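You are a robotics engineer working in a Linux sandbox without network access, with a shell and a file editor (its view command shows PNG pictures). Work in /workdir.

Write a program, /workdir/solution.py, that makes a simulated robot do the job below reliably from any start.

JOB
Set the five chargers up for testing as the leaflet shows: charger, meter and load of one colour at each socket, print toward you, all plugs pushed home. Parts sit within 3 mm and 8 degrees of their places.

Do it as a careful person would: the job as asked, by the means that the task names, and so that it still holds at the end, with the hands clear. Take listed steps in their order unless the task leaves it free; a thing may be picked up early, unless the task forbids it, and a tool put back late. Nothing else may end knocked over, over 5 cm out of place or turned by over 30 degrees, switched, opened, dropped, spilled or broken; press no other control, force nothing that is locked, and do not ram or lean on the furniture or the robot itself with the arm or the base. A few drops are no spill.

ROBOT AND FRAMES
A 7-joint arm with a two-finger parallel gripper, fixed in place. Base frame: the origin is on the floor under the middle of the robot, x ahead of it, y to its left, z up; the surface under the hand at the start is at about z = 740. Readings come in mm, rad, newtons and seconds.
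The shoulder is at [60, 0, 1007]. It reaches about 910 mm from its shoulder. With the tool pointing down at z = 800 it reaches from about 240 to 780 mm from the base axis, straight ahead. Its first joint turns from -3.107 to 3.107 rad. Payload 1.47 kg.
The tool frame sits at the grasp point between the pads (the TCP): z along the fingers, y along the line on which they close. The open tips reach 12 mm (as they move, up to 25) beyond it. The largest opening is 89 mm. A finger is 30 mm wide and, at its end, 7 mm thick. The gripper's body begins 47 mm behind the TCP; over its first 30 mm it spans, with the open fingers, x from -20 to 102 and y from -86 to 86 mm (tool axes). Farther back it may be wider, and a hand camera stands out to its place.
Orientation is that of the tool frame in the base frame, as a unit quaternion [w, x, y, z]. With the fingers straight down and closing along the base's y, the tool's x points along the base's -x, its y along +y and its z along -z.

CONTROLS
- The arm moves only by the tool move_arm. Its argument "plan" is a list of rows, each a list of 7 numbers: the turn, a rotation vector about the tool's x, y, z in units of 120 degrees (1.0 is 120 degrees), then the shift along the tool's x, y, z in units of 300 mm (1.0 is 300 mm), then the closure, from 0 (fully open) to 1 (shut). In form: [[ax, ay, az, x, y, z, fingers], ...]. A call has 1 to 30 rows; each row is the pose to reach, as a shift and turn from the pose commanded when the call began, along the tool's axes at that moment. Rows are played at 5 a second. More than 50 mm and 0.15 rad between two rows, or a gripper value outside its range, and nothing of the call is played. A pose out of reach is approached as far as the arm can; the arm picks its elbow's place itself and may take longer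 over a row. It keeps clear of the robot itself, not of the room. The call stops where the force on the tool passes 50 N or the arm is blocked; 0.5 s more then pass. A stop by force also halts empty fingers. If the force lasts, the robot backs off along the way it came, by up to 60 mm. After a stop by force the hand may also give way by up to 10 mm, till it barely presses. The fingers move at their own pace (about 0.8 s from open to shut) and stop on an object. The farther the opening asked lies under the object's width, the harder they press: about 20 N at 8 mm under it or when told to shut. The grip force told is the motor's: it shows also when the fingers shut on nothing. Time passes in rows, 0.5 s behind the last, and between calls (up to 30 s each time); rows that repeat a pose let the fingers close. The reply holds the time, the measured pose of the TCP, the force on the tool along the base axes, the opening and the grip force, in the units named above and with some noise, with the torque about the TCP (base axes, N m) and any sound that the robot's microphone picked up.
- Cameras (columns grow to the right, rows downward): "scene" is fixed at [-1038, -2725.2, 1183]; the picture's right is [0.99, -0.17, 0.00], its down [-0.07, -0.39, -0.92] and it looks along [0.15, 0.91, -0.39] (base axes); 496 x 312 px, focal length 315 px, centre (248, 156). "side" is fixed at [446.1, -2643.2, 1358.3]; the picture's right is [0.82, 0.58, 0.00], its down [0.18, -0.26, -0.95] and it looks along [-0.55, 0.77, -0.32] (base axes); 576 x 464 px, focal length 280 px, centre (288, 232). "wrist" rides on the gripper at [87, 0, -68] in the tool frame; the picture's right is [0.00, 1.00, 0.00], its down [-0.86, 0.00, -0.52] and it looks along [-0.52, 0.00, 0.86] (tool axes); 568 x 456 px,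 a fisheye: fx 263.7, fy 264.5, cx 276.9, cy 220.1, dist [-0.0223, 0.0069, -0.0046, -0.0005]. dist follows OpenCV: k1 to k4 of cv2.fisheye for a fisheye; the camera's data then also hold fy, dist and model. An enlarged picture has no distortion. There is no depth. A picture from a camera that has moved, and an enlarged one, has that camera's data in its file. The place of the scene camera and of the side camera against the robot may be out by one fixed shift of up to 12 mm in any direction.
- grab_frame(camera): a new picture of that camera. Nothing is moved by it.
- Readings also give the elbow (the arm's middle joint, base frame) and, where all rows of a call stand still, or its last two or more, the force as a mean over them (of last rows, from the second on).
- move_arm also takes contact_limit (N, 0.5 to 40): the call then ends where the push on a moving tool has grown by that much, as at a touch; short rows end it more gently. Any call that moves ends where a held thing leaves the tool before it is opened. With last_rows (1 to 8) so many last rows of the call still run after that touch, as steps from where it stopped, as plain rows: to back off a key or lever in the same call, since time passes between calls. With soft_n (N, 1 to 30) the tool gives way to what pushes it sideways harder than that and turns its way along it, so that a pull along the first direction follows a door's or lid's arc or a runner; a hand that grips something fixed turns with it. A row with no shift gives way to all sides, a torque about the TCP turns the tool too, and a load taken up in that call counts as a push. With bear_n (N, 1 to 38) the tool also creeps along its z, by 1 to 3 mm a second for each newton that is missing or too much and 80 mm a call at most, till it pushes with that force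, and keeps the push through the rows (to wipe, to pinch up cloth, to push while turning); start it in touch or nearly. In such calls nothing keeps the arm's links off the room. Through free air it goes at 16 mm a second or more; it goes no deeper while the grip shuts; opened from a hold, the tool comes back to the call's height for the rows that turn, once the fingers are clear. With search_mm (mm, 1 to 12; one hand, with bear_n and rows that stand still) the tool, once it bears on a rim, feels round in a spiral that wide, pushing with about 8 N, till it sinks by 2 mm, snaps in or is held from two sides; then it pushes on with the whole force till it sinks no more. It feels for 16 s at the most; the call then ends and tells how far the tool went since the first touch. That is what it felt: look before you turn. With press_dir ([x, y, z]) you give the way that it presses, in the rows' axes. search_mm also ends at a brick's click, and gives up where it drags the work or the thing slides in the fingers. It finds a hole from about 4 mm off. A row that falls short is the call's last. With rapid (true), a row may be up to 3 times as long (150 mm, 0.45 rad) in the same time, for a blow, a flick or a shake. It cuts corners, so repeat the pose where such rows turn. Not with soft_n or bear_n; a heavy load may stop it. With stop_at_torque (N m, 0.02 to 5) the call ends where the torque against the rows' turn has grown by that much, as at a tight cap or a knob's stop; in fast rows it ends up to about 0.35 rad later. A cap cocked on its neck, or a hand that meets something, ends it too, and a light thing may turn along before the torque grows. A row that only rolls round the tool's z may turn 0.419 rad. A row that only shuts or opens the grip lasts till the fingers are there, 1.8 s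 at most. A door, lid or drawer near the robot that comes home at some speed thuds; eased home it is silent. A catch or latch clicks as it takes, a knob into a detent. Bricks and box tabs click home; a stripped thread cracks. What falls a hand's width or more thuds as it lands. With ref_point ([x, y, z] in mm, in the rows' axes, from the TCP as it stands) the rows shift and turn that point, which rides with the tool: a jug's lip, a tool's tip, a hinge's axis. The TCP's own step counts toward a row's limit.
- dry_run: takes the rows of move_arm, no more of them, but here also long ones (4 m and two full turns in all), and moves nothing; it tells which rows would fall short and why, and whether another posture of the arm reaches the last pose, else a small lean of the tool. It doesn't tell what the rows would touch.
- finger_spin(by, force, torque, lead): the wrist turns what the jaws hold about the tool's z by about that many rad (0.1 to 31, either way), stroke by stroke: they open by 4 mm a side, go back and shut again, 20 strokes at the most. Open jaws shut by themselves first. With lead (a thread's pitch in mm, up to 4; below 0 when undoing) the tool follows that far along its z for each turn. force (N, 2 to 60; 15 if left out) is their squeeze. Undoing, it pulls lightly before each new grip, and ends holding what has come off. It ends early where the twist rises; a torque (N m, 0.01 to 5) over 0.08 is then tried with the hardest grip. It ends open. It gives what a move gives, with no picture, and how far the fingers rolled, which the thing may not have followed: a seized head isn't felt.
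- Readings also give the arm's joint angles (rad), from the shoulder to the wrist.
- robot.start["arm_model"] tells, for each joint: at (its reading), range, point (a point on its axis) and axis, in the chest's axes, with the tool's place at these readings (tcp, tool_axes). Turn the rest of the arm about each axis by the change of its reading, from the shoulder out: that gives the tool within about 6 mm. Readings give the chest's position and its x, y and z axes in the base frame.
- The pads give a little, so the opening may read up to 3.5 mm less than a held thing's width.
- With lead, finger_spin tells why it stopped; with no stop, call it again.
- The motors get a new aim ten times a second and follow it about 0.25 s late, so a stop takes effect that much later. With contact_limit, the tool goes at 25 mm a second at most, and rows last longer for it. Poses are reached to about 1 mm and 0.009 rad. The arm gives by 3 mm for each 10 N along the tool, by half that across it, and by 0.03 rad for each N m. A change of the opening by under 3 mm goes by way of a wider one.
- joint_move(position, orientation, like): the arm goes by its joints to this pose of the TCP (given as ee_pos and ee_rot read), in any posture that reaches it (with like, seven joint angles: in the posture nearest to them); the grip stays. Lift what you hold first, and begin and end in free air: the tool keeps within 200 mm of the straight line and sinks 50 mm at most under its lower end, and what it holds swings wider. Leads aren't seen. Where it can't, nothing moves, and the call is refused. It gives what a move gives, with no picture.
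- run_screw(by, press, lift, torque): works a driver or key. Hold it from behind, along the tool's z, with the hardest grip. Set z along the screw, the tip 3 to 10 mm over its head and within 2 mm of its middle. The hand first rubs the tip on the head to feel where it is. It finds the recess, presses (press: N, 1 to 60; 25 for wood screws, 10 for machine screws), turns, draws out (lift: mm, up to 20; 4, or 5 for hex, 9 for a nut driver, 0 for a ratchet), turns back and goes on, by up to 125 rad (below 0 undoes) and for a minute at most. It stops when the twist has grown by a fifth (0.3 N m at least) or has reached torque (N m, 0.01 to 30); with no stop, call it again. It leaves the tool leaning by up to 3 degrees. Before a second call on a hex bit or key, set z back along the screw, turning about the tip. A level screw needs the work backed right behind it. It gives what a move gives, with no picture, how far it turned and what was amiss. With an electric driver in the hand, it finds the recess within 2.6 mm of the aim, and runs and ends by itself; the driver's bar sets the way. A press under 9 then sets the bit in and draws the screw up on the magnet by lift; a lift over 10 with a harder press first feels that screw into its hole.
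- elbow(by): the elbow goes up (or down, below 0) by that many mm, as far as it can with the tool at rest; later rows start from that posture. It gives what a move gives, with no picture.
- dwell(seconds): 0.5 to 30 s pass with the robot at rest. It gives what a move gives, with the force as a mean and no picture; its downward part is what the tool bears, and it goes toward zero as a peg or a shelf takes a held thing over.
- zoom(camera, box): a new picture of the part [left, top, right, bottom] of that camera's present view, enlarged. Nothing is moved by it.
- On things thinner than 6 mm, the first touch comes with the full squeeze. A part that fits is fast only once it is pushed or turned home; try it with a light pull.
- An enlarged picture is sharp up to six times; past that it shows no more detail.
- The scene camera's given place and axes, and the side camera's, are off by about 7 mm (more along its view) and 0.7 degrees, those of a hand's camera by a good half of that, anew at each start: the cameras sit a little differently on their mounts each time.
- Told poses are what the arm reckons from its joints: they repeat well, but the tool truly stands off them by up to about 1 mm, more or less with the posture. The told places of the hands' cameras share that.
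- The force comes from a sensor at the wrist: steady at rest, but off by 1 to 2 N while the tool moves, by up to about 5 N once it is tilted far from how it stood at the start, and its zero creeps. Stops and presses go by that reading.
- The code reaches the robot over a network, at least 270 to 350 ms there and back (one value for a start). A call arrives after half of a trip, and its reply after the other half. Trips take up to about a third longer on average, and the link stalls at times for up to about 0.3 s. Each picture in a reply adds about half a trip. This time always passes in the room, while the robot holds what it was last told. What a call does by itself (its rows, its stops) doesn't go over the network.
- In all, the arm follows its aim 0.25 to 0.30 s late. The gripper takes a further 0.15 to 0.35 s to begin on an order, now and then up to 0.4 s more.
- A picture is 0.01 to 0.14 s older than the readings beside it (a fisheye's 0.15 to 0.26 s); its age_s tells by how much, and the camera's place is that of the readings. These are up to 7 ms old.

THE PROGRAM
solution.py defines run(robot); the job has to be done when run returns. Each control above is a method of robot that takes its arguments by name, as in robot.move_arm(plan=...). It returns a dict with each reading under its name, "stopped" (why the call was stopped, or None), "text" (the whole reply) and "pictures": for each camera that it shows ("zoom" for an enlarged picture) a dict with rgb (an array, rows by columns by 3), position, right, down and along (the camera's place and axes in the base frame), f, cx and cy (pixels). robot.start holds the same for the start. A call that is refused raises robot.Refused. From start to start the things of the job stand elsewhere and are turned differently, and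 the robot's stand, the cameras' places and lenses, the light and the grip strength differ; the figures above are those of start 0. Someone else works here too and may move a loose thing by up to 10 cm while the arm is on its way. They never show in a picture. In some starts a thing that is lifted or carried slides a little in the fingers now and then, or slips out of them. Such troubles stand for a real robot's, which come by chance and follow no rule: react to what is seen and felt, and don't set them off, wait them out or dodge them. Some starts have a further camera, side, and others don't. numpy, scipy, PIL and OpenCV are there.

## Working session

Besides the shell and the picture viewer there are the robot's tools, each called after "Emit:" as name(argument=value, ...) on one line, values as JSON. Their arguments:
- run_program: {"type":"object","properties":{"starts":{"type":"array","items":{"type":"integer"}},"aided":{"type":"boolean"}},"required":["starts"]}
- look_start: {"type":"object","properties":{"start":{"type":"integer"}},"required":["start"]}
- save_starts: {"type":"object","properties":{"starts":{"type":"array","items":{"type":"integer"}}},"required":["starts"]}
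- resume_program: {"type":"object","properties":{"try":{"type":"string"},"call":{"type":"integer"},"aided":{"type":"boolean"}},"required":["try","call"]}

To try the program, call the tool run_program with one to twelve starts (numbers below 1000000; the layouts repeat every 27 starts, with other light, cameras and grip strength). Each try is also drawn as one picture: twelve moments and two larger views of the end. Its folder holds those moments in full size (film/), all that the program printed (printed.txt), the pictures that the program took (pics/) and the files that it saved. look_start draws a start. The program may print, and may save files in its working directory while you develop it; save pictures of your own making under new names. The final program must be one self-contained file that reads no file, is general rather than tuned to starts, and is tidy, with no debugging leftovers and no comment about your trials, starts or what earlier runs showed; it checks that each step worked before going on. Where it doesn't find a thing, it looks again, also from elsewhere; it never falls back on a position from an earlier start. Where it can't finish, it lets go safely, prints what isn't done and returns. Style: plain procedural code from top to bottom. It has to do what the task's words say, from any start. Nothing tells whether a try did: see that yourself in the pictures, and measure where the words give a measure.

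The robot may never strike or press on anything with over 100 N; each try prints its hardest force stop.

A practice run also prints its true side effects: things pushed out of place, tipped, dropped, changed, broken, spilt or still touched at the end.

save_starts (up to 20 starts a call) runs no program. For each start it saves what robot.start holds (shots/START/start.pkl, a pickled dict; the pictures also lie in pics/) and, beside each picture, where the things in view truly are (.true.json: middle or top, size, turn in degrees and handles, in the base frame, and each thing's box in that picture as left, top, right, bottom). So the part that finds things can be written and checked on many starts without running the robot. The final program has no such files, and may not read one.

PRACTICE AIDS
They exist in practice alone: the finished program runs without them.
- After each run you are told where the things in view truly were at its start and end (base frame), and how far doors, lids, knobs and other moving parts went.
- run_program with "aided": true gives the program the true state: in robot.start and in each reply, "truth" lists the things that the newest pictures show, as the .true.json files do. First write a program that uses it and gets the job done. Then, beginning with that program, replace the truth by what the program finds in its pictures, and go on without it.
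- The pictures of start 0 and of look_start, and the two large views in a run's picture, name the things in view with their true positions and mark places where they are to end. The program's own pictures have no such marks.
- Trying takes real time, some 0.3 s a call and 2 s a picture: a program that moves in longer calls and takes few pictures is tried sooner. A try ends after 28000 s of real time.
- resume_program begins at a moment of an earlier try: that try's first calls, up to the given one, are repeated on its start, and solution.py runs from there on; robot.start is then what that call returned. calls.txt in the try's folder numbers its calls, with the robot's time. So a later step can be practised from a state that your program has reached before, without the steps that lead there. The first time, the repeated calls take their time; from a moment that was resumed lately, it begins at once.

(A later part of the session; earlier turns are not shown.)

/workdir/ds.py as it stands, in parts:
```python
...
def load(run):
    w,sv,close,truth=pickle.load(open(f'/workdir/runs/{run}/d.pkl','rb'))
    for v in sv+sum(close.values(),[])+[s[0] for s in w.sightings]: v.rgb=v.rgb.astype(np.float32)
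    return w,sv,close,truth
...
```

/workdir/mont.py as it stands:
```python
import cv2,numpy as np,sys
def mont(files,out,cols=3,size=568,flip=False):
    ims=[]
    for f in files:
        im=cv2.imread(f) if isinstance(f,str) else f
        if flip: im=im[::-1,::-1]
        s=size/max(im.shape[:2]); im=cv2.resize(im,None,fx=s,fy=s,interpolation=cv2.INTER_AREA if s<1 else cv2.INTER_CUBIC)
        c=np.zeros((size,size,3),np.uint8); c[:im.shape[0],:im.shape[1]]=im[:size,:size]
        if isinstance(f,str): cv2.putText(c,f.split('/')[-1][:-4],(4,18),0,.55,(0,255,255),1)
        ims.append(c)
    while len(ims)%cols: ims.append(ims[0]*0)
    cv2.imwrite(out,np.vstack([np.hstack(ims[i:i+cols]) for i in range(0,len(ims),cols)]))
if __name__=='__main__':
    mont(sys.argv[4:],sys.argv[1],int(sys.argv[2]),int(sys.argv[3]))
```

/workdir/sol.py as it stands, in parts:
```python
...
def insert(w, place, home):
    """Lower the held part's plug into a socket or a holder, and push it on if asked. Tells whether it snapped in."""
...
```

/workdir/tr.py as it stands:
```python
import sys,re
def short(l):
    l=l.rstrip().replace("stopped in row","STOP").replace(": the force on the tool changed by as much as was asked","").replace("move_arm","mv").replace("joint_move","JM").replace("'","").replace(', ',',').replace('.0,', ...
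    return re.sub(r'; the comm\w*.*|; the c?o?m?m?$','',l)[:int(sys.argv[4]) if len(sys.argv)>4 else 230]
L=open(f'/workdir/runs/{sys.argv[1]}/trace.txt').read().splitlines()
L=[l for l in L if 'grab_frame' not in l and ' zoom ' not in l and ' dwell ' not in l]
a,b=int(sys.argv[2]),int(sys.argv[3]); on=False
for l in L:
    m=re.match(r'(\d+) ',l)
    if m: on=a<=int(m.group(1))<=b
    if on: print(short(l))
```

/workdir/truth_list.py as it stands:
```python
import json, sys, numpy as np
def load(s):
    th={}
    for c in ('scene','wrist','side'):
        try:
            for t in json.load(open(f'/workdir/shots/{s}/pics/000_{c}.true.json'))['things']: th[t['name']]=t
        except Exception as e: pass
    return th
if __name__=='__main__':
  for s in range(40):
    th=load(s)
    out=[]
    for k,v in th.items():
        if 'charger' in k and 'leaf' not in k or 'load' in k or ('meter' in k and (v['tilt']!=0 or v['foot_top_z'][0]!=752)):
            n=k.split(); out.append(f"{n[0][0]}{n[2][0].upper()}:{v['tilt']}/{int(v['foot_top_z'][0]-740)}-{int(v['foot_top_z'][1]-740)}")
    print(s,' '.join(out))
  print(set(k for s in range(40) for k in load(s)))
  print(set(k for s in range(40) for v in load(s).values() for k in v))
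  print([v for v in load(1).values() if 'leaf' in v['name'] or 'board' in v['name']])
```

```bash
cd /workdir && grep -v '^found\|gripped' runs/016_start21/log.txt | head -40 | cut -c1-150
```

```text
calibration 0.2 10 [ 2.6 -3.5 -5.9] 741.042449910299
leaflet 0.56 [149.  27.   0.] -0.03
nothing at [ -53. -457.   19.] (np.float64(0.18686857572656082), 'green', 'load')
nothing at [ -53. -437.   48.] (np.float64(0.17241924205956385), 'green', 'load')
nothing at [ -29. -233.   12.] (np.float64(0.11591638152045114), 'white', 'load')
nothing at [ -38. -193.   22.] None
nothing at [ -48. -456.   14.] (np.float64(0.1950597484045469), 'green', 'load')
528 white charger -> goal cost 0.0 36.0 50.0 [0, 0]
  second look 0.97 110 0.2 0.4 ink 0.8
  in hand 0.96 [ 0.01  0.12 -0.44] [ 1.3  0.  -0. ] ink 1.0
  lowered [-0.2  0.3  8.7] [ 1.   1.6 -4.9] True
  pushed False [-0.5  0.4  5. ] [-5.2 -5.7 11.1]
  in hand 0.9 [-0.12  0.11 -0.  ] [ 0.3 -0.  -0. ] ink 1.0
  touched [0.2 0.  5. ] [-0.1  0.   0.4]
  pressed white True [1.3 1.6 0.2] [-7.5 -9.7 32.7]
583 green charger -> holder cost 3.0 36.0 50.0 [40, 50]
  second look 0.92 108 0.4 0.4 ink 1.0
PRINT Setback: a move was stopped: stopped in row 3: the force on the tool changed by as much as was asked; the commanded pose now lies on the row's l
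632 green charger -> holder cost 3.2 36.0 50.0 [50, 40]
  second look 0.81 108 0.6 0.4 ink 1.0
PRINT Setback: a move was stopped: stopped in row 3: the force on the tool changed by as much as was asked; the commanded pose now lies on the row's l
685 green charger -> holder cost 3.2 36.0 50.0 [50, 40]
  second look 0.81 108 0.6 0.4 ink 1.0
PRINT Setback: a move was stopped: stopped in row 3: the force on the tool changed by as much as was asked; the commanded pose now lies on the row's l
738 green charger -> holder cost 3.3 36.0 50.0 [30, 60]
  second look 0.89 100 0.1 0.3 ink 0.6
PRINT Setback: a move was stopped: stopped in row 4: the force on the tool changed by as much as was asked; the commanded pose now lies on the row's l
789 yellow charger -> flat cost 2.0 36.0 50.0 [1, 0]
  second look 0.98 122 0.1 0.4 ink 1.0
  in hand 0.96 [-0.22  0.08  0.  ] [-0.2 -0.   0. ] ink 1.0
PRINT Setback: a move was stopped: stopped in row 4: the force on the tool passed its limit at 54 N (the readings are from after the stop); the comman
  in hand 0.68 [-0.12  0.79 -0.08] [ 3. -0.  0.] ink 1.0
  in hand 0.68 [-0.15 -1.29 -0.03] [-1.4 -0.   0. ] ink 1.0
PRINT Setback: a move was stopped: stopped in row 3: the force on the tool passed its limit at 55 N (the readings are from after the stop); the comman
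  in hand 0.69 [-0.14 -1.19 -0.03] [-1.2 -0.   0. ] ink 1.0
PRINT Setback: a move was stopped: stopped in row 3: the force on the tool passed its limit at 57 N (the readings are from after the stop); the comman
  in hand 0.7 [-0.15 -1.    0.03] [-1. -0.  0.] ink 1.0
PRINT Setback: a move was stopped: stopped in row 4: the force on the tool passed its limit at 50 N (the readings are from after the stop); the comman
923 yellow charger -> flat cost 2.0 36.0 50.0 [10, 10]
  second look 0.99 114 0.3 0.4 ink 1.0
```

```bash
cd /workdir && T=runs/016_start12/trace.txt; grep -n "Setback\|^# 1354\|^# 858\|^# 984\|^# 1049" $T | head -8 | cut -c1-100; n=$(grep -A1 "^# 858" $T | tail -1 | cut -d' ' -f1); python3 tr.py 016_start12 $n $((n+14)) 200; echo; n=$(grep -A1 "^# 1354" $T | tail -1 | cut -d' ' -f1); python3 tr.py 016_start12 $((n+7)) $((n+22)) 200
```

```text
572:# 858 yellow charger -> flat cost 4.4 36.0 50.0 [50, 50]
593:# PRINT Setback: a move was stopped: the force on the tool passed its limit at 50 N (the reading
642:# 984 yellow charger -> goal cost 2.5 36.0 50.0 [30, 60]
698:# 1049 red meter -> goal cost 0.0 24.0 38.0 [0, 0]
1010:# 1354 blue load -> goal cost 0.1 28.0 42.0 [0, 0]
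1077:# PRINT Setback: the arm fell short by 27 mm and 2 degrees.
1090:# PRINT Setback: the blue meter is not where it was.
1174:# PRINT Setback: the blue meter is not where it was.
426 879.3 mv {rows: 4,to: [0,0,0,0.44]} [504.5,13.8,920.6] [0.004,0.923,0.385,-0.001]  [0.3,0.4,0.9] 50.0
427 880.8 JM {like: [0.58,-0.1,-0.52,2.12,-0.06,1.1,-0.71]} [504.9,14.7,970.1] [0.003,0.923,0.385,-0.001] [0.571,-0.094,-0.518,2.122,-0.061,1.1,-0.709] [0.4,0.1,0.6] 50.0
428 884.0 JM {like: [-0.02,0.33,0.02,2.2,0.8,1.23,-2.59]} [432.5,150.1,819.6] [-0.358,0.465,0.779,0.222] [-0.021,0.337,0.024,2.204,0.798,1.225,-2.59] [0.2,0.2,0.6] 50.0
#   second look 0.83 106 0.5 0.5 ink 1.0
432 888.1 mv {rows: 3,to: [-0.2,0.8,14.6,0.44]} [428.2,160.3,810.3] [-0.358,0.465,0.779,0.221]  [0.2,0.2,0.7] 50.0
433 891.2 mv {contact_limit: 5,rows: 5,to: [-0.1,-0.2,44.9,0.44]} [412.4,190.2,781.4] [-0.364,0.466,0.776,0.222]  [0.4,0.1,0.6] 50.0
434 893.5 mv {rows: 4,to: [0,0,0,1]} [412.5,190.1,781.4] [-0.364,0.466,0.776,0.222]  [0.3,0.3,0.9] 36.0
#   gripped 36.0 20 [0.3 0.3 0.9]
435 895.9 mv {contact_limit: 12,rows: 4,to: [19.3,0.1,-15.9,1]} [412.4,190.2,806.1] [-0.364,0.466,0.776,0.222]  [0.2,0.3,0.2] 36.0
      TRUE yellow wall charger (405,205,760,28,90) -> (405,206,785,28,90)
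436 897.8 mv {rows: 5,to: [27,0.2,-22.3,1]} [412.1,190.5,841.5] [-0.364,0.466,0.776,0.222]  [0.1,0.2,0.1] 36.0
      TRUE yellow wall charger (405,206,785,28,90) -> (405,206,820,28,90)
437 901.8 JM {like: [0.3,0.27,0.11,2.18,-0.2,1.06,-0.19]} [407.8,137.7,805.2] [0.055,0.898,0.407,-0.158] [0.305,0.19,0.131,2.29,-0.157,0.99,-0.307] [1.5,-1.1,0.7] 0.0 the force on the tool passed its 
      TRUE blue wall charger (504,-51,804,-90,0) -> (504,-52,804,-90,0)
      TRUE green wall charger (504,-179,804,-90,1) -> (504,-180,804,-90,0)
      TRUE yellow wall charger (405,206,820,28,90) -> (402,117,760,1,90)
      TRUE red test load (554,-403,772,-94,0) -> (555,-403,772,-94,0)
      TRUE green test load (399,-468,772,-137,0) -> (400,-468,772,-137,0)
# PRINT Setback: a move was stopped: the force on the tool passed its limit at 50 N (the readings are from after the stop)
438 903.5 mv {rows: 4,to: [-9.9,-0.9,-28.3,1]} [405.1,139.8,835] [0.054,0.897,0.409,-0.158]  [0.4,-0.1,0.9] 0.0
439 906.3 mv {rows: 4,to: [0,0,0,0]} [405.1,139.8,834.8] [0.054,0.897,0.409,-0.158]  [0.4,0,0.7] 88.5
440 908.3 JM {like: [0.55,-0.61,0.01,2.7,-0.09,0.76,-0.6]} [366.4,180.2,961.3] [0.045,0.812,0.564,0.147] [0.545,-0.613,0.021,2.702,-0.091,0.756,-0.593] [0.3,0.1,0.7] 88.5

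701 1367.2 mv {contact_limit: 5,rows: 5,to: [0.3,0.3,44.9,0.53]} [296.1,-488.1,797.9] [-0.002,-0.566,0.824,0.005]  [0.1,0.2,0.5] 42.0
702 1369.5 mv {rows: 4,to: [0,0,0,1]} [296.1,-488.1,798.1] [-0.002,-0.566,0.824,0.005]  [0.2,0.3,0.8] 28.0
      TRUE blue test load (297,-488,772,159,0) -> (296,-488,772,159,1)
#   gripped 28.0 20 [0.2 0.3 0.8]
703 1371.8 mv {contact_limit: 12,rows: 4,to: [-0.1,0.3,-25,1]} [295.9,-487.6,823] [-0.001,-0.566,0.824,0.005]  [0.5,0.4,0.3] 28.0
      TRUE blue test load (296,-488,772,159,1) -> (296,-488,797,159,1)
704 1373.7 mv {rows: 5,to: [-0.1,0.3,-35,1]} [295.5,-487.4,857.9] [-0.001,-0.566,0.824,0.005]  [0.3,0.4,0.3] 28.0
      TRUE blue test load (296,-488,797,159,1) -> (296,-487,832,159,1)
705 1376.0 JM {like: [-0.9,0.25,0.03,1.94,0.02,0.96,0.57]} [397.2,-398.9,894.5] [-0.013,0.746,-0.666,-0.001] [-0.876,0.251,-0.003,1.939,0.033,0.958,0.56] [0.3,0.3,0.2] 28.0
      TRUE blue test load (296,-487,832,159,1) -> (398,-398,869,-174,2)
706 1377.4 JM {like: [-0.73,0.14,0.11,1.99,0.02,1.02,0.34]} [468.2,-288,930.4] [-0.016,0.885,-0.466,0] [-0.747,0.138,0.126,1.984,0.017,1.026,0.339] [0.3,0.7,0.5] 28.0
      TRUE blue test load (398,-398,869,-174,2) -> (468,-287,904,-146,3)
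707 1378.9 JM {like: [-0.56,0.02,0.19,2.04,0.03,1.09,0.1]} [502.4,-169.5,961.4] [-0.013,0.97,-0.242,0.001] [-0.616,0.021,0.241,2.033,0.024,1.087,0.101] [0,-0.6,1.1] 28.0  heard: pop
      TRUE red wall charger (504,-116,804,-90,0) -> (504,-115,804,-90,0)
      TRUE green wall charger (504,-179,804,-90,0) -> (504,-177,805,-90,4)
      TRUE green usb meter (505,-180,856,-90,0) -> (505,-166,859,-91,20)
      TRUE blue test load (468,-287,904,-146,3) -> (502,-169,936,-118,3)
708 1380.3 JM {like: [-0.39,-0.09,0.26,2.08,0.03,1.15,-0.13]} [501.9,-50.9,986.5] [0.001,1,-0.001,0.001] [-0.475,-0.101,0.347,2.089,0.037,1.145,-0.141] [0.2,0.1,0.8] 28.0  heard: pop
      TRUE blue wall charger (504,-51,804,-90,1) -> (504,-50,804,-90,2)
      TRUE red wall charger (504,-115,804,-90,0) -> (504,-114,804,-90,2)
      TRUE green usb meter (505,-166,859,-91,20) -> (503,-152,849,-86,89)
      TRUE blue test load (502,-169,936,-118,3) -> (502,-51,961,-90,1)
709 1382.2 mv {rows: 5,to: [0.9,-0.4,31.8,1]} [504.1,-49.7,957.1] [0,1,-0.001,0.003]  [0.1,2,3.6] 28.0
      TRUE red wall charger (504,-114,804,-90,2) -> (504,-116,804,-90,0)
      TRUE green usb meter (503,-152,849,-86,89) -> (503,-157,849,87,91)
      TRUE blue test load (502,-51,961,-90,1) -> (504,-50,931,-90,1)
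710 1383.7 mv {rows: 3,to: [-1.2,0.9,2.4,1]} [503.8,-49.9,956.4] [-0.001,1,0.002,-0.001]  [-0.1,3.7,7.1] 28.0
      TRUE green wall charger (504,-177,805,-90,4) -> (504,-178,805,-90,4)
      TRUE green usb meter (503,-157,849,87,91) -> (503,-158,849,88,91)
711 1385.2 mv {rows: 3,to: [-0.9,0.7,1.7,1]} [503.3,-50.2,956] [-0.002,1,0,0.003]  [0.2,4.1,8.2] 28.0
      TRUE blue test load (504,-50,931,-90,1) -> (503,-50,930,-90,1)
      TRUE blue usb meter (504,-51,856,-90,1) -> (504,-45,858,-90,10)
      TRUE red usb meter (505,-116,856,-90,1) -> (505,-103,859,-90,46)
      TRUE red test load (505,-116,900,-90,0) -> (505,-72,889,-91,46)
#   in hand 0.89 [-0.02 -0.62 -0.37] [0.3 0.  0. ] ink 1.0
714 1388.0 mv {rows: 4,to: [-0,0.5,16.1,1]} [506.3,-47.3,950.6] [0.004,1,-0.001,0.005]  [-0.3,10.2,25] 28.0
      TRUE red wall charger (504,-116,804,-90,0) -> (504,-117,804,-90,2)
      TRUE blue usb meter (504,-45,858,-90,10) -> (505,-43,858,-90,14)
      TRUE red usb meter (505,-103,859,-90,46) -> (506,-104,858,-89,49)
      TRUE green usb meter (503,-158,849,88,91) -> (503,-160,849,89,92)
      TRUE blue test load (503,-50,930,-90,1) -> (506,-48,927,-90,1)
      TRUE red test load (505,-72,889,-91,46) -> (507,-71,887,-90,49)
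715 1389.5 mv {rows: 3,to: [-3,3.2,10.7,1]} [506.8,-47.1,948.9] [-0.004,1,0.005,0.003]  [-0.7,16.4,37.7] 28.0
      TRUE blue wall charger (504,-50,804,-90,2) -> (504,-50,804,-90,4)
      TRUE blue usb meter (505,-43,858,-90,14) -> (505,-41,858,-90,17)
      TRUE red usb meter (506,-104,858,-89,49) -> (506,-105,858,-89,51)
      TRUE green usb meter (503,-160,849,89,92) -> (503,-161,849,89,92)
      TRUE blue test load (506,-48,927,-90,1) -> (507,-47,926,-89,0)
      TRUE red test load (507,-71,887,-90,49) -> (507,-70,886,-90,51)
716 1391.8 mv {rows: 3,to: [-3.5,3.5,8.9,1]} [495.3,-59.3,916] [0.003,1,-0.008,-0.016]  [0.2,0.2,0.4] 28.0
      TRUE blue wall charger (504,-50,804,-90,4) -> (504,-50,805,-90,5)
      TRUE red wall charger (504,-117,804,-90,2) -> (504,-118,805,-90,6)
      TRUE yellow wall charger (504,-243,804,-90,0) -> (504,-244,804,-90,0)
      TRUE blue usb meter (505,-41,858,-90,17) -> (504,-28,859,-90,44)
      TRUE red usb meter (506,-105,858,-89,51) -> (511,-139,861,87,100)
      TRUE green usb meter (503,-161,849,89,92) -> (504,-197,851,90,94)
      TRUE blue test load (507,-47,926,-89,0) -> (494,-59,892,-91,2)
      TRUE red test load (507,-70,886,-90,51) -> (505,-96,853,90,100)
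# PRINT Setback: the arm fell short by 27 mm and 2 degrees.
```

```bash
cd /workdir && T=runs/016_start21/trace.txt; n=$(grep -A1 "^# 583" $T | tail -1 | cut -d' ' -f1); python3 tr.py 016_start21 $n $((n+12)) 200; echo; n=$(grep -A1 "^# 789" $T | tail -1 | cut -d' ' -f1); python3 tr.py 016_start21 $((n+3)) $((n+22)) 200; grep -c . $T; grep -n TRUE $T | grep -v "white wall" | head -20 | cut -c1-150
```

```text
350 588.2 mv {rows: 4,to: [0,0,0,0.44]} [454.9,472.4,921.5] [0.001,0.925,0.38,0.003]  [0.5,-0.2,-0.3] 50.0
351 592.2 JM {like: [1.59,0.94,-0.52,1.18,0.18,1.78,2.75]} [235.9,469.9,825.8] [-0.252,-0.636,0.693,-0.228] [1.576,0.929,-0.492,1.19,0.171,1.77,2.759] [0.4,-0.1,-0.4] 50.0
#   second look 0.92 108 0.4 0.4 ink 1.0
355 596.1 mv {rows: 4,to: [0.1,0.6,15,0.44]} [235.1,460.5,815] [-0.253,-0.636,0.689,-0.238]  [0.2,-0.4,0] 50.0
356 598.3 mv {contact_limit: 5,rows: 6,to: [-0.5,0.7,45.5,0.44]} [233.6,444.4,796.4] [-0.25,-0.636,0.691,-0.236]  [-0.7,-1.6,0.9] 50.0 STOP 3: the force on the tool changed by as much as was aske
357 600.0 mv {rows: 4,to: [0,0,0,0.44]} [233.6,444.6,796.4] [-0.25,-0.636,0.691,-0.236]  [-0.5,-1.4,1.2] 50.0
# PRINT Setback: a move was stopped: STOP 3
358 601.6 mv {rows: 4,to: [-0.2,-0.4,-24.5,0.44]} [234.8,460.4,814.8] [-0.252,-0.636,0.69,-0.237]  [0.3,-0.7,-0.4] 50.0
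359 603.8 mv {rows: 4,to: [0,0,0,0]} [234.8,460.3,814.7] [-0.252,-0.636,0.69,-0.237]  [0.2,-0.5,-0.4] 88.7
360 606.4 JM {like: [1.94,-0.07,-0.19,2.32,-0.92,1.1,1.52]} [129.3,435.3,944.5] [0.072,0.856,0.349,0.375] [1.89,-0.066,-0.136,2.323,-0.925,1.101,1.513] [-0.2,0.1,0.1] 88.7

480 825.4 mv {rows: 4,to: [-0.1,-0,15.3,0.44]} [56,613.1,812.7] [0.004,0.358,0.934,0]  [0.4,0.2,0] 50.0
481 828.4 mv {contact_limit: 5,rows: 5,to: [0.3,0.1,44.2,0.44]} [56.1,612.6,768.4] [0.004,0.358,0.934,0]  [0.5,0.2,0] 50.0
482 830.4 mv {rows: 4,to: [0,0,0,1]} [56.1,613,768.8] [0.003,0.358,0.934,0.003]  [0.3,0,-0.1] 36.0
      TRUE yellow wall charger (63,606,752,48,90) -> (62,606,752,48,90)
#   gripped 36.0 28 [ 0.3  0.  -0.1]
483 832.7 mv {contact_limit: 12,rows: 4,to: [-0.1,0.2,-25,1]} [56.3,612.9,794] [0.003,0.358,0.934,0.003]  [-0.1,-0.2,-0.5] 36.0
      TRUE yellow wall charger (62,606,752,48,90) -> (62,606,777,48,90)
484 834.5 mv {rows: 5,to: [-0.1,0.3,-35,1]} [55.8,612.9,828.7] [0.003,0.358,0.934,0.003]  [0.3,-0.2,-0.7] 36.0
      TRUE yellow wall charger (62,606,777,48,90) -> (62,606,812,48,90)
485 837.1 JM {like: [1.31,0.51,0.01,1.75,-0.02,0.88,0.51]} [206.1,559.4,834.3] [0.001,0.917,0.398,0.003] [1.293,0.506,0.03,1.752,-0.028,0.883,0.518] [-0.2,0,-0.5] 36.0
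      TRUE yellow wall charger (62,606,812,48,90) -> (199,552,817,-43,89)
486 839.6 JM {like: [1.07,0.39,-0.03,1.93,0.01,0.83,1.82]} [328.5,468.5,836.8] [0,0.925,-0.381,0] [1.079,0.387,-0.031,1.927,0.017,0.827,1.82] [-0.2,-0.2,-0.7] 36.0
      TRUE yellow wall charger (199,552,817,-43,89) -> (321,475,820,-135,90)
487 841.2 mv {rows: 4,to: [0.2,0.1,22.8,1]} [328.5,468.2,814] [-0.001,0.923,-0.384,0]  [0.3,0.1,-0.8] 36.0
      TRUE yellow wall charger (321,475,820,-135,90) -> (321,474,797,-135,90)
#   in hand 0.96 [-0.22  0.08  0.  ] [-0.2 -0.   0. ] ink 1.0
490 844.1 mv {rows: 5,to: [-0,-0,32.9,1]} [329.5,469.3,796.6] [-0.005,0.925,-0.38,0.001]  [-6.8,-11.3,27] 36.0
      TRUE yellow wall charger (321,474,797,-135,90) -> (322,475,781,-135,91)
491 845.5 mv {rows: 4,to: [0,1.5,15.5,1]} [329.8,470.6,794.3] [-0.011,0.923,-0.383,0.005]  [-0.6,-1.8,3.2] 36.0 STOP 4: the force on the tool passed its limit at 54 N (the
      TRUE yellow wall charger (322,475,781,-135,91) -> (323,477,781,-135,91)
# PRINT Setback: a move was stopped: STOP 4: the force on the tool passed its limit at 54 N (the readings are from after the stop)
492 847.1 mv {rows: 4,to: [0,-0.7,-30,1]} [330.2,471,823.3] [-0.011,0.924,-0.383,0.005]  [0,0.4,-0.5] 36.0
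      TRUE yellow wall charger (323,477,781,-135,91) -> (323,477,810,-135,91)
493 848.3 JM {like: [1.08,0.39,-0.04,1.93,0.01,0.83,1.82]} [327.9,468.5,837.2] [0,0.924,-0.383,0.001] [1.08,0.387,-0.03,1.927,0.012,0.827,1.829] [-0.2,-0.1,-0.6] 36.0
      TRUE yellow wall charger (323,477,810,-135,91) -> (321,475,824,-135,91)
494 849.9 mv {rows: 4,to: [0.5,-0.3,23.1,1]} [329.4,468,814] [0,0.924,-0.383,0.001]  [-0.1,0.1,-0.6] 36.0
      TRUE yellow wall charger (321,475,824,-135,91) -> (322,474,801,-135,91)
#   in hand 0.68 [-0.12  0.79 -0.08] [ 3. -0.  0.] ink 1.0
497 852.8 mv {rows: 4,to: [0,-0,-25,1]} [329,468.1,839.6] [0,0.924,-0.383,0.001]  [0.3,-0.3,-0.8] 36.0
      TRUE yellow wall charger (322,474,801,-135,91) -> (322,474,826,-135,91)
1809
136:      TRUE blue usb meter (483.0, 228.0, 782.0, -45.0, 0) -> (469.0, 245.0, 784.0, -47.0, 53)
137:      TRUE yellow usb meter (437.0, 274.0, 782.0, -45.0, 0) -> (436.0, 275.0, 782.0, -46.0, 2)
139:      TRUE blue usb meter (469.0, 245.0, 784.0, -47.0, 53) -> (467.0, 246.0, 783.0, -46.0, 59)
140:      TRUE yellow usb meter (436.0, 275.0, 782.0, -46.0, 2) -> (435.0, 276.0, 783.0, -46.0, 5)
370:      TRUE blue usb meter (467.0, 246.0, 783.0, -46.0, 59) -> (467.0, 246.0, 782.0, -46.0, 59)
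380:      TRUE black test strip (543.0, 380.0, 769.0, -45.0, 0) -> (543.0, 381.0, 769.0, -45.0, 0)
391:      TRUE white test load (540.0, 95.0, 772.0, 93.0, 0) -> (540.0, 96.0, 772.0, 93.0, 0)
392:      TRUE yellow test load (615.0, 172.0, 763.0, 78.0, 92) -> (616.0, 172.0, 763.0, 78.0, 92)
396:      TRUE red usb meter (529.0, 182.0, 782.0, -45.0, 0) -> (529.0, 183.0, 782.0, -45.0, 0)
532:      TRUE yellow wall charger (63.0, 606.0, 752.0, 48.0, 90) -> (62.0, 606.0, 752.0, 48.0, 90)
535:      TRUE yellow wall charger (62.0, 606.0, 752.0, 48.0, 90) -> (62.0, 606.0, 777.0, 48.0, 90)
537:      TRUE yellow wall charger (62.0, 606.0, 777.0, 48.0, 90) -> (62.0, 606.0, 812.0, 48.0, 90)
539:      TRUE yellow wall charger (62.0, 606.0, 812.0, 48.0, 90) -> (199.0, 552.0, 817.0, -43.0, 89)
541:      TRUE yellow wall charger (199.0, 552.0, 817.0, -43.0, 89) -> (321.0, 475.0, 820.0, -135.0, 90)
543:      TRUE yellow wall charger (321.0, 475.0, 820.0, -135.0, 90) -> (321.0, 474.0, 797.0, -135.0, 90)
547:      TRUE yellow wall charger (321.0, 474.0, 797.0, -135.0, 90) -> (322.0, 475.0, 781.0, -135.0, 91)
549:      TRUE yellow wall charger (322.0, 475.0, 781.0, -135.0, 91) -> (323.0, 477.0, 781.0, -135.0, 91)
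552:      TRUE yellow wall charger (323.0, 477.0, 781.0, -135.0, 91) -> (323.0, 477.0, 810.0, -135.0, 91)
554:      TRUE yellow wall charger (323.0, 477.0, 810.0, -135.0, 91) -> (321.0, 475.0, 824.0, -135.0, 91)
556:      TRUE yellow wall charger (321.0, 475.0, 824.0, -135.0, 91) -> (322.0, 474.0, 801.0, -135.0, 91)
```

```bash
cd /workdir && python3 -c "
import pickle,numpy as np
from sol import *
w=pickle.load(open('runs/016_start21/w.pkl','rb')); print(w.fixture.round(2), w.sockets)"; P=runs/016_start21/pics; F=$(ls $P | grep png | sort -n | sed -n 3,11p | sed "s#^#$P/#"); python3 mont.py v/m.png 3 400 $F
```

```text
[[ 7.1000e-01 -7.1000e-01  0.0000e+00  4.9892e+02]
 [ 7.1000e-01  7.1000e-01  0.0000e+00  4.2544e+02]
 [ 0.0000e+00  0.0000e+00  1.0000e+00  7.4104e+02]
 [ 0.0000e+00  0.0000e+00  0.0000e+00  1.0000e+00]] {'yellow': np.float64(128.0), 'white': np.float64(64.0), 'blue': np.float64(0.0), 'red': np.float64(-64.0), 'green': np.float64(-128.0)}
```

View /workdir/v/m.png

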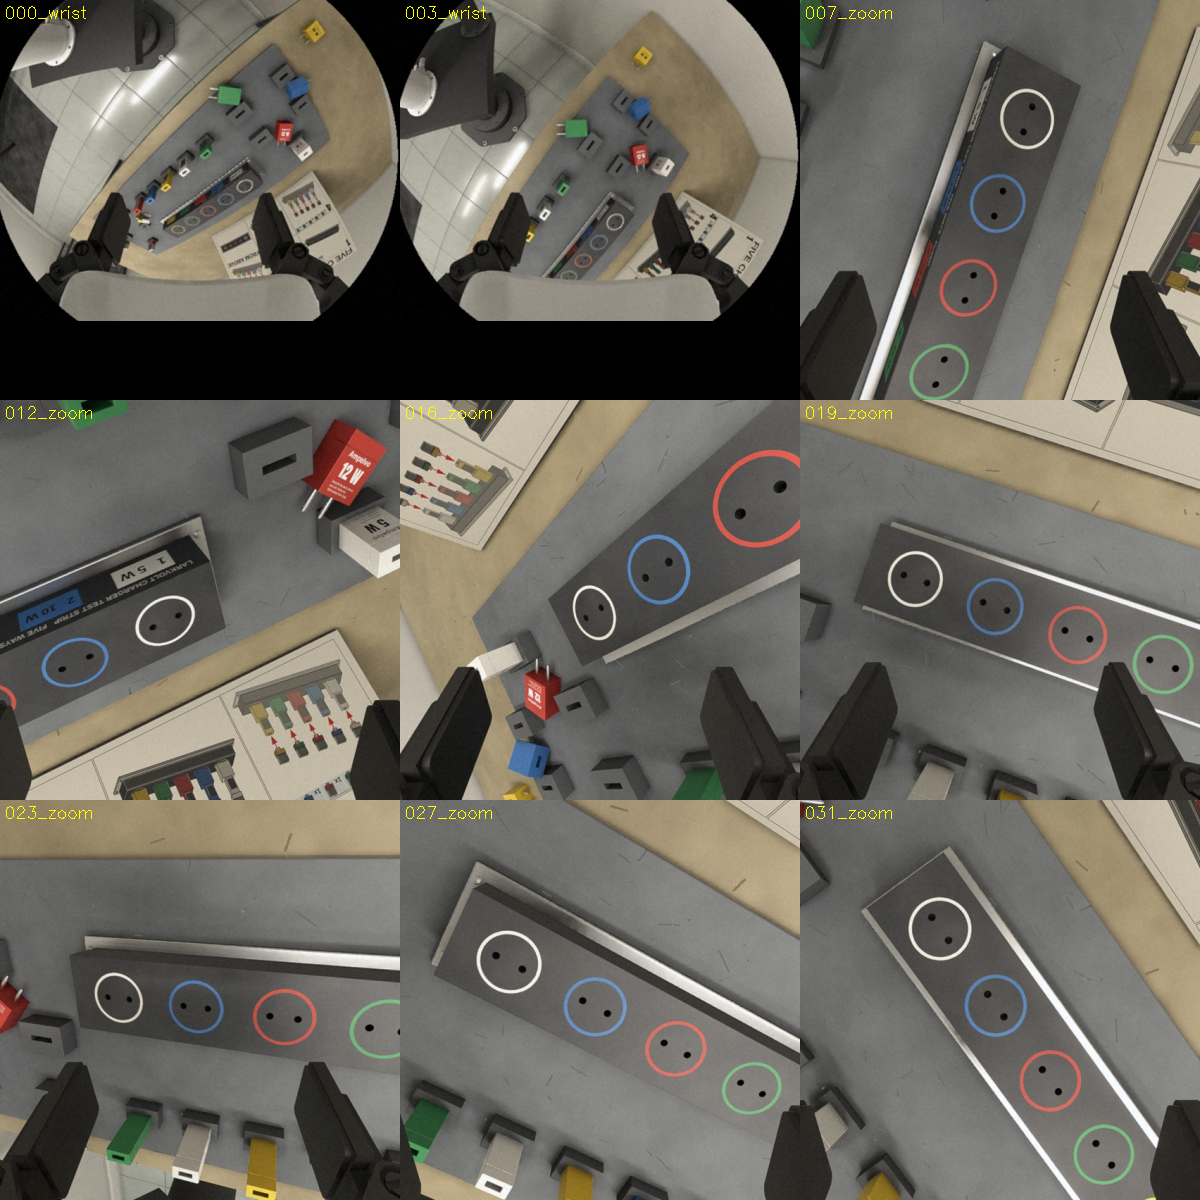

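```bash
cd /workdir && T=runs/016_start12/trace.txt; n=$(grep -A1 "^# 984" $T | tail -1 | cut -d' ' -f1); python3 tr.py 016_start12 $((n+14)) $((n+36)) 180; grep -h "heard" runs/016*/trace.txt | sed 's/.*heard/heard/' | sort | uniq -c; python3 - <<'EOF'
from truth_list import load
import numpy as np
for s in range(27):
    th=load(s); st=th.get('black test strip')
    up=[(k.split()[0],v['centre'],v['yaw']) for k,v in th.items() if 'wall charger' in k and v['tilt']==0]
    print(s,st and (st['centre'][:2],st['yaw']),up)
EOF
```

```text
494 1014.3 mv {rows: 4,to: [-13.7,0.2,7.9,1]} [483.9,-242.6,845.5] [0.002,0.869,-0.002,0.495]  [0.3,0.6,0.1] 36.0
      TRUE yellow wall charger (503,-243,842,-90,1) -> (504,-243,826,-90,0)
495 1015.8 mv {rows: 3,to: [-0.7,-0,-0.5,1]} [482.5,-242.6,844.5] [-0.001,0.867,0.002,0.499]  [0.3,0.4,0.1] 36.0
      TRUE yellow wall charger (504,-243,826,-90,0) -> (503,-243,825,-90,1)
496 1017.3 mv {rows: 3,to: [0.8,-0,0.2,1]} [483.8,-242.5,845.5] [0.002,0.869,-0.002,0.495]  [0.4,0.3,0] 36.0
      TRUE yellow wall charger (503,-243,825,-90,1) -> (504,-243,826,-90,0)
497 1019.5 mv {contact_limit: 7,rows: 8,to: [-15.3,-0,9.1,1]} [484.1,-242.5,832.3] [0.001,0.868,-0.001,0.496]  [1.7,-0.4,-4.7] 36.0 STOP 7: the force on the tool changed by as much
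      TRUE yellow wall charger (504,-243,826,-90,0) -> (504,-243,813,-90,0)
#   lowered [-0.   1.   9.1] [ 1.7 -0.4 -4.7] True
498 1022.2 mv {bear_n: 12,rows: 9,to: [0,0,0,1]} [485.8,-243,827.8] [0.001,0.864,0.001,0.504]  [-2.8,2.5,11.5] 36.0
      TRUE yellow wall charger (504,-243,813,-90,0) -> (505,-244,809,-90,2)
      TRUE yellow test load (500,-336,772,11,0) -> (501,-336,772,11,0)
#   pushed False [0.5 3.3 5. ] [-2.8  2.5 11.5]
#   in hand 0.98 [-0.12 -1.54  0.7 ] [-2.6 -0.  -0. ] ink 0.0
501 1025.0 mv {rows: 3,to: [2.8,0,-1.6,1]} [486,-243,827.7] [0.002,0.865,0,0.502]  [0.6,0.7,3.9] 36.0
502 1027.1 mv {rows: 4,to: [0,0,0,0.44]} [484.5,-242.4,823.5] [0.002,0.867,0.001,0.499]  [0.3,0.4,0.4] 50.4
      TRUE yellow wall charger (505,-244,809,-90,2) -> (504,-244,809,-90,1)
503 1029.2 mv {rows: 6,to: [0,0,-60,0.44]} [431.8,-242.3,853.5] [0.002,0.867,0.001,0.499]  [0.5,0.3,0.4] 50.4
504 1031.7 mv {rows: 4,to: [0,0,0,1]} [431.9,-242.3,853.4] [0.002,0.867,0.001,0.499]  [0.4,0.2,0.2] 0.0
505 1033.4 JM {like: [-0.51,0.04,-0.23,2.49,1.5,0.82,-2.3]} [476.7,-204.9,874.5] [-0.098,0.881,0.146,0.44] [-0.469,0.037,-0.264,2.487,1.499,0.819,-2.288] [0.3,0.3,0.4] 0.0
506 1035.0 JM {like: [-0.5,0.08,-0.15,2.32,1,0.88,-1.96]} [491.5,-183.7,883.2] [-0.145,0.898,0.267,0.317] [-0.421,0.079,-0.237,2.321,1.012,0.881,-1.963] [0,0.4,0.4] 0.0
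507 1036.7 JM {like: [-0.5,0.12,-0.08,2.15,0.5,0.94,-1.62]} [493.3,-195.4,892.3] [-0.115,0.917,0.349,0.155] [-0.489,0.119,-0.089,2.154,0.504,0.937,-1.623] [0.1,0.5,0.3] 0.0
508 1038.4 JM {like: [-0.5,0.16,-0.01,1.98,0,1,-1.29]} [501.8,-242.6,920] [0,0.924,0.383,0.002] [-0.48,0.159,-0.024,1.988,0.007,0.993,-1.295] [0.1,0.5,0.4] 0.0
509 1040.3 mv {rows: 5,to: [0.1,0.1,37.5,1]} [502,-241.7,882.6] [0,0.924,0.384,-0.002]  [0.3,0.2,0.4] 0.0
510 1042.9 mv {contact_limit: 4,rows: 11,to: [-0.5,0.7,26.1,1]} [502.7,-242.9,864.9] [-0.001,0.925,0.379,-0.002]  [0.3,0.2,0.5] 0.0 STOP 9: the force on the tool changed by as much
#   touched [ 0.5 -0.3  4.4] [0.3 0.2 0.5]
511 1045.6 mv {bear_n: 32,rows: 9,to: [0,0,0,1]} [505.5,-244.9,861] [0.004,0.926,0.378,0.002]  [-8.3,4.5,32.3] 0.0
      TRUE yellow wall charger (504,-244,809,-90,1) -> (506,-244,805,-90,4)
#   pressed yellow False [ 3.6 -2.4  0.5] [-8.3  4.5 32.3]
512 1047.7 mv {rows: 6,to: [0,0.5,-60,1]} [502.5,-243.6,901.2] [0,0.925,0.379,-0.001]  [0.2,0.2,0.3] 0.0  heard: snap
      TRUE yellow wall charger (506,-244,805,-90,4) -> (504,-244,804,-90,1)
      TRUE grey test board (448,-115,754,-90,0) -> (449,-115,754,-90,0)
513 1049.4 mv {rows: 4,to: [1.2,3,-19.8,1]} [505.5,-244.5,921.3] [0.005,0.925,0.379,0.002]  [0.6,0.4,0.3] 0.0
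# 1049 red meter -> goal cost 0.0 24.0 38.0 [0,0]
514 1052.6 mv {rows: 4,to: [0,0,0,0.57]} [505.5,-244.5,921.2] [0.005,0.925,0.379,0.002]  [0.3,0.3,0.6] 38.1
515 1054.5 JM {like: [-0.53,-0.12,-0.16,2.52,-0.03,0.74,-0.67]} [352.1,-244,856.4] [0,1,-0.004,0.001] [-0.552,-0.124,-0.145,2.525,-0.023,0.738,-0.672] [0.4,0,0.6] 38.1
      TRUE blue usb meter (353,-180,782,-90,0) -> (354,-180,782,-90,0)
      TRUE red usb meter (353,-245,782,-90,0) -> (354,-245,782,-90,0)
#   second look 0.97 91 0.4 0.4 ink 0.7
      5 heard: pop
      1 heard: pop, snap
     15 heard: snap
      2 heard: snap, pop
      2 heard: thud
0 ([503.0, -65.0], -90.0) []
1 ([274.0, -437.0], -135.0) []
2 None []
3 ([503.0, -115.0], -90.0) []
4 None [('blue', [203.0, 627.0, 782.0], -45.0)]
5 ([402.0, 380.0], -45.0) [('red', [190.0, 501.0, 782.0], -45.0)]
6 ([402.0, 451.0], -45.0) []
7 None []
8 None []
9 ([503.0, -115.0], -90.0) []
10 None []
11 ([472.0, 380.0], -45.0) [('red', [274.0, 501.0, 782.0], -148.0)]
12 ([503.0, -115.0], -90.0) []
13 None [('blue', [438.0, 350.0, 782.0], -90.0)]
14 ([503.0, -115.0], -90.0) [('red', [438.0, 120.0, 782.0], -90.0)]
15 ([437.0, 345.0], -45.0) []
16 None []
17 ([402.0, 380.0], -45.0) []
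18 ([508.0, 416.0], -45.0) []
19 ([402.0, 380.0], -45.0) []
20 None [('blue', [204.0, 486.0, 782.0], -45.0)]
21 ([543.0, 380.0], -45.0) [('white', [342.0, 603.0, 782.0], -45.0)]
22 ([508.0, 345.0], -45.0) []
23 None [('red', [225.0, 536.0, 782.0], -45.0)]
24 ([508.0, 416.0], -45.0) []
25 ([366.0, 416.0], -45.0) []
26 None []
```

```bash
cd /workdir && grep -n "found\|nothing" runs/016_start21/log.txt | head -22 | cut -c1-140; T=runs/016_start21/trace.txt; grep -n -B14 -m1 "nothing at" $T | grep -v dwell | cut -c1-200; python3 - <<'EOF'
import sys; sys.path.insert(0,'/workdir')
from ds import *
for r in (0,6,8,22):
    w,sv,close,truth=load(f'012_start{r}')
    print(np.bincount([i for _,rings in w.sightings for i,_ in rings],minlength=5),len(w.sightings))
EOF
```

```text
3:found blue charger 0.75 3 ([-108.0, 314.0, 29.0], 'z', [-0.29, -0.96, -0.01], 'print', [-0.62, 0.2, -0.76])
4:found blue meter 0.9 3 ([-150.0, -128.0, 46.0], 'z', [-0.01, -0.0, 1.0], 'print', [-1.0, 0.0, -0.01])
5:found yellow meter 0.86 3 ([-150.0, -63.0, 46.0], 'z', [-0.0, -0.01, 1.0], 'print', [-1.0, 0.01, -0.0])
6:found red charger 0.73 3 ([-39.0, 227.0, 20.0], 'z', [-0.75, 0.67, -0.0], 'print', [-0.0, -0.0, 1.0])
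7:found green charger 0.87 3 ([-197.0, 182.0, 19.0], 'z', [0.76, 0.64, -0.0], 'print', [-0.0, 0.0, -1.0])
8:found green meter 0.78 3 ([-150.0, 67.0, 46.0], 'z', [-0.0, -0.01, 1.0], 'print', [-1.0, -0.02, -0.0])
9:found red meter 0.87 3 ([-150.0, -193.0, 46.0], 'z', [-0.0, 0.0, 1.0], 'print', [-1.0, 0.01, -0.0])
10:found yellow charger 0.89 3 ([-180.0, 446.0, 11.0], 'z', [-0.05, 1.0, 0.0], 'print', [-0.01, -0.0, 1.0])
11:found red load 0.88 3 ([15.0, -364.0, 41.0], 'z', [-0.01, -0.0, 1.0], 'print', [-1.0, -0.0, -0.01])
12:found blue load 0.86 3 ([-180.0, -379.0, 37.0], 'z', [-0.01, -0.0, 1.0], 'print', [0.47, -0.88, 0.0])
13:nothing at [ -53. -457.   19.] (np.float64(0.18686857572656082), 'green', 'load')
14:found yellow load 0.69 3 ([-92.0, -259.0, 23.0], 'z', [0.84, 0.55, -0.04], 'print', [-0.55, 0.84, -0.01])
15:nothing at [ -53. -437.   48.] (np.float64(0.17241924205956385), 'green', 'load')
16:found white charger 0.84 3 ([15.0, 237.0, 52.0], 'z', [0.0, -0.01, 1.0], 'print', [-1.0, -0.0, 0.0])
17:found white meter 0.88 3 ([-150.0, 2.0, 47.0], 'z', [-0.0, 0.0, 1.0], 'print', [-1.0, 0.0, -0.0])
18:nothing at [ -29. -233.   12.] (np.float64(0.11591638152045114), 'white', 'load')
19:nothing at [ -38. -193.   22.] None
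20:nothing at [ -48. -456.   14.] (np.float64(0.1950597484045469), 'green', 'load')
21:found white load 0.85 3 ([-204.0, -262.0, 36.0], 'z', [-0.0, -0.0, 1.0], 'print', [0.74, -0.67, 0.0])
22:found green load 0.81 3 ([-53.0, -460.0, 37.0], 'z', [-0.0, -0.0, 1.0], 'print', [0.74, -0.67, -0.0])
35:found green charger 0.86 3 ([-196.0, 182.0, 20.0], 'z', [0.77, 0.64, 0.0], 'print', [0.01, -0.0, -1.0])
39:found green charger 0.86 3 ([-196.0, 181.0, 20.0], 'z', [0.77, 0.64, -0.0], 'print', [0.0, -0.0, -1.0])
174-158 None zoom {'camera': 'wrist', 'box': [202, 153, 343, 294]} None None  None None  
175-159 264.9 joint_move {'like': [0.31, 0.74, -0.1, 1.37, -0.33, 0.8, -0.71]} [757.4, 116.8, 867.7] [0.188, 0.818, 0.538, 0.073] [0.312, 0.737, -0.101, 1.375, -0.337, 0.792, -0.709] [0.0, -0.2, -0.2]
177-161 None zoom {'camera': 'wrist', 'box': [202, 154, 343, 295]} None None  None None  
178-162 269.2 joint_move {'like': [-0.08, 0.74, 0.02, 1.37, 0.41, 0.81, 0.67]} [767.7, 8.9, 868.8] [-0.194, 0.863, -0.463, 0.053] [-0.079, 0.738, 0.023, 1.361, 0.405, 0.815, 0.675] [0.5, 0.0, 0.7] 88.
180-164 None zoom {'camera': 'wrist', 'box': [203, 153, 344, 294]} None None  None None  
181-165 274.2 joint_move {'like': [0.06, 0.75, 0.04, 1.3, -0.04, 0.82, 0.02]} [777.1, 63.9, 882.6] [-0.006, 0.989, 0.045, 0.141] [0.065, 0.749, 0.035, 1.295, -0.035, 0.813, 0.016] [0.0, -0.5, 0.3] 88.
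183-167 None zoom {'camera': 'wrist', 'box': [203, 153, 344, 295]} None None  None None  
184-168 279.3 joint_move {'like': [0.33, 0.66, -0.07, 1.55, -0.83, 0.78, 2.06]} [738.3, 97.7, 869.4] [0.067, 0.779, -0.532, 0.323] [0.351, 0.658, -0.091, 1.552, -0.813, 0.77, 2.042] [0.1, 0.1, 0.1] 88
186-170 None zoom {'camera': 'wrist', 'box': [202, 153, 343, 294]} None None  None None  
187:# nothing at [ -53. -457.   19.] (np.float64(0.18686857572656082), 'green', 'load')
[2 6 8 6 2] 8
[2 5 7 5 2] 7
[2 6 8 6 2] 8
[2 5 7 5 2] 7
```

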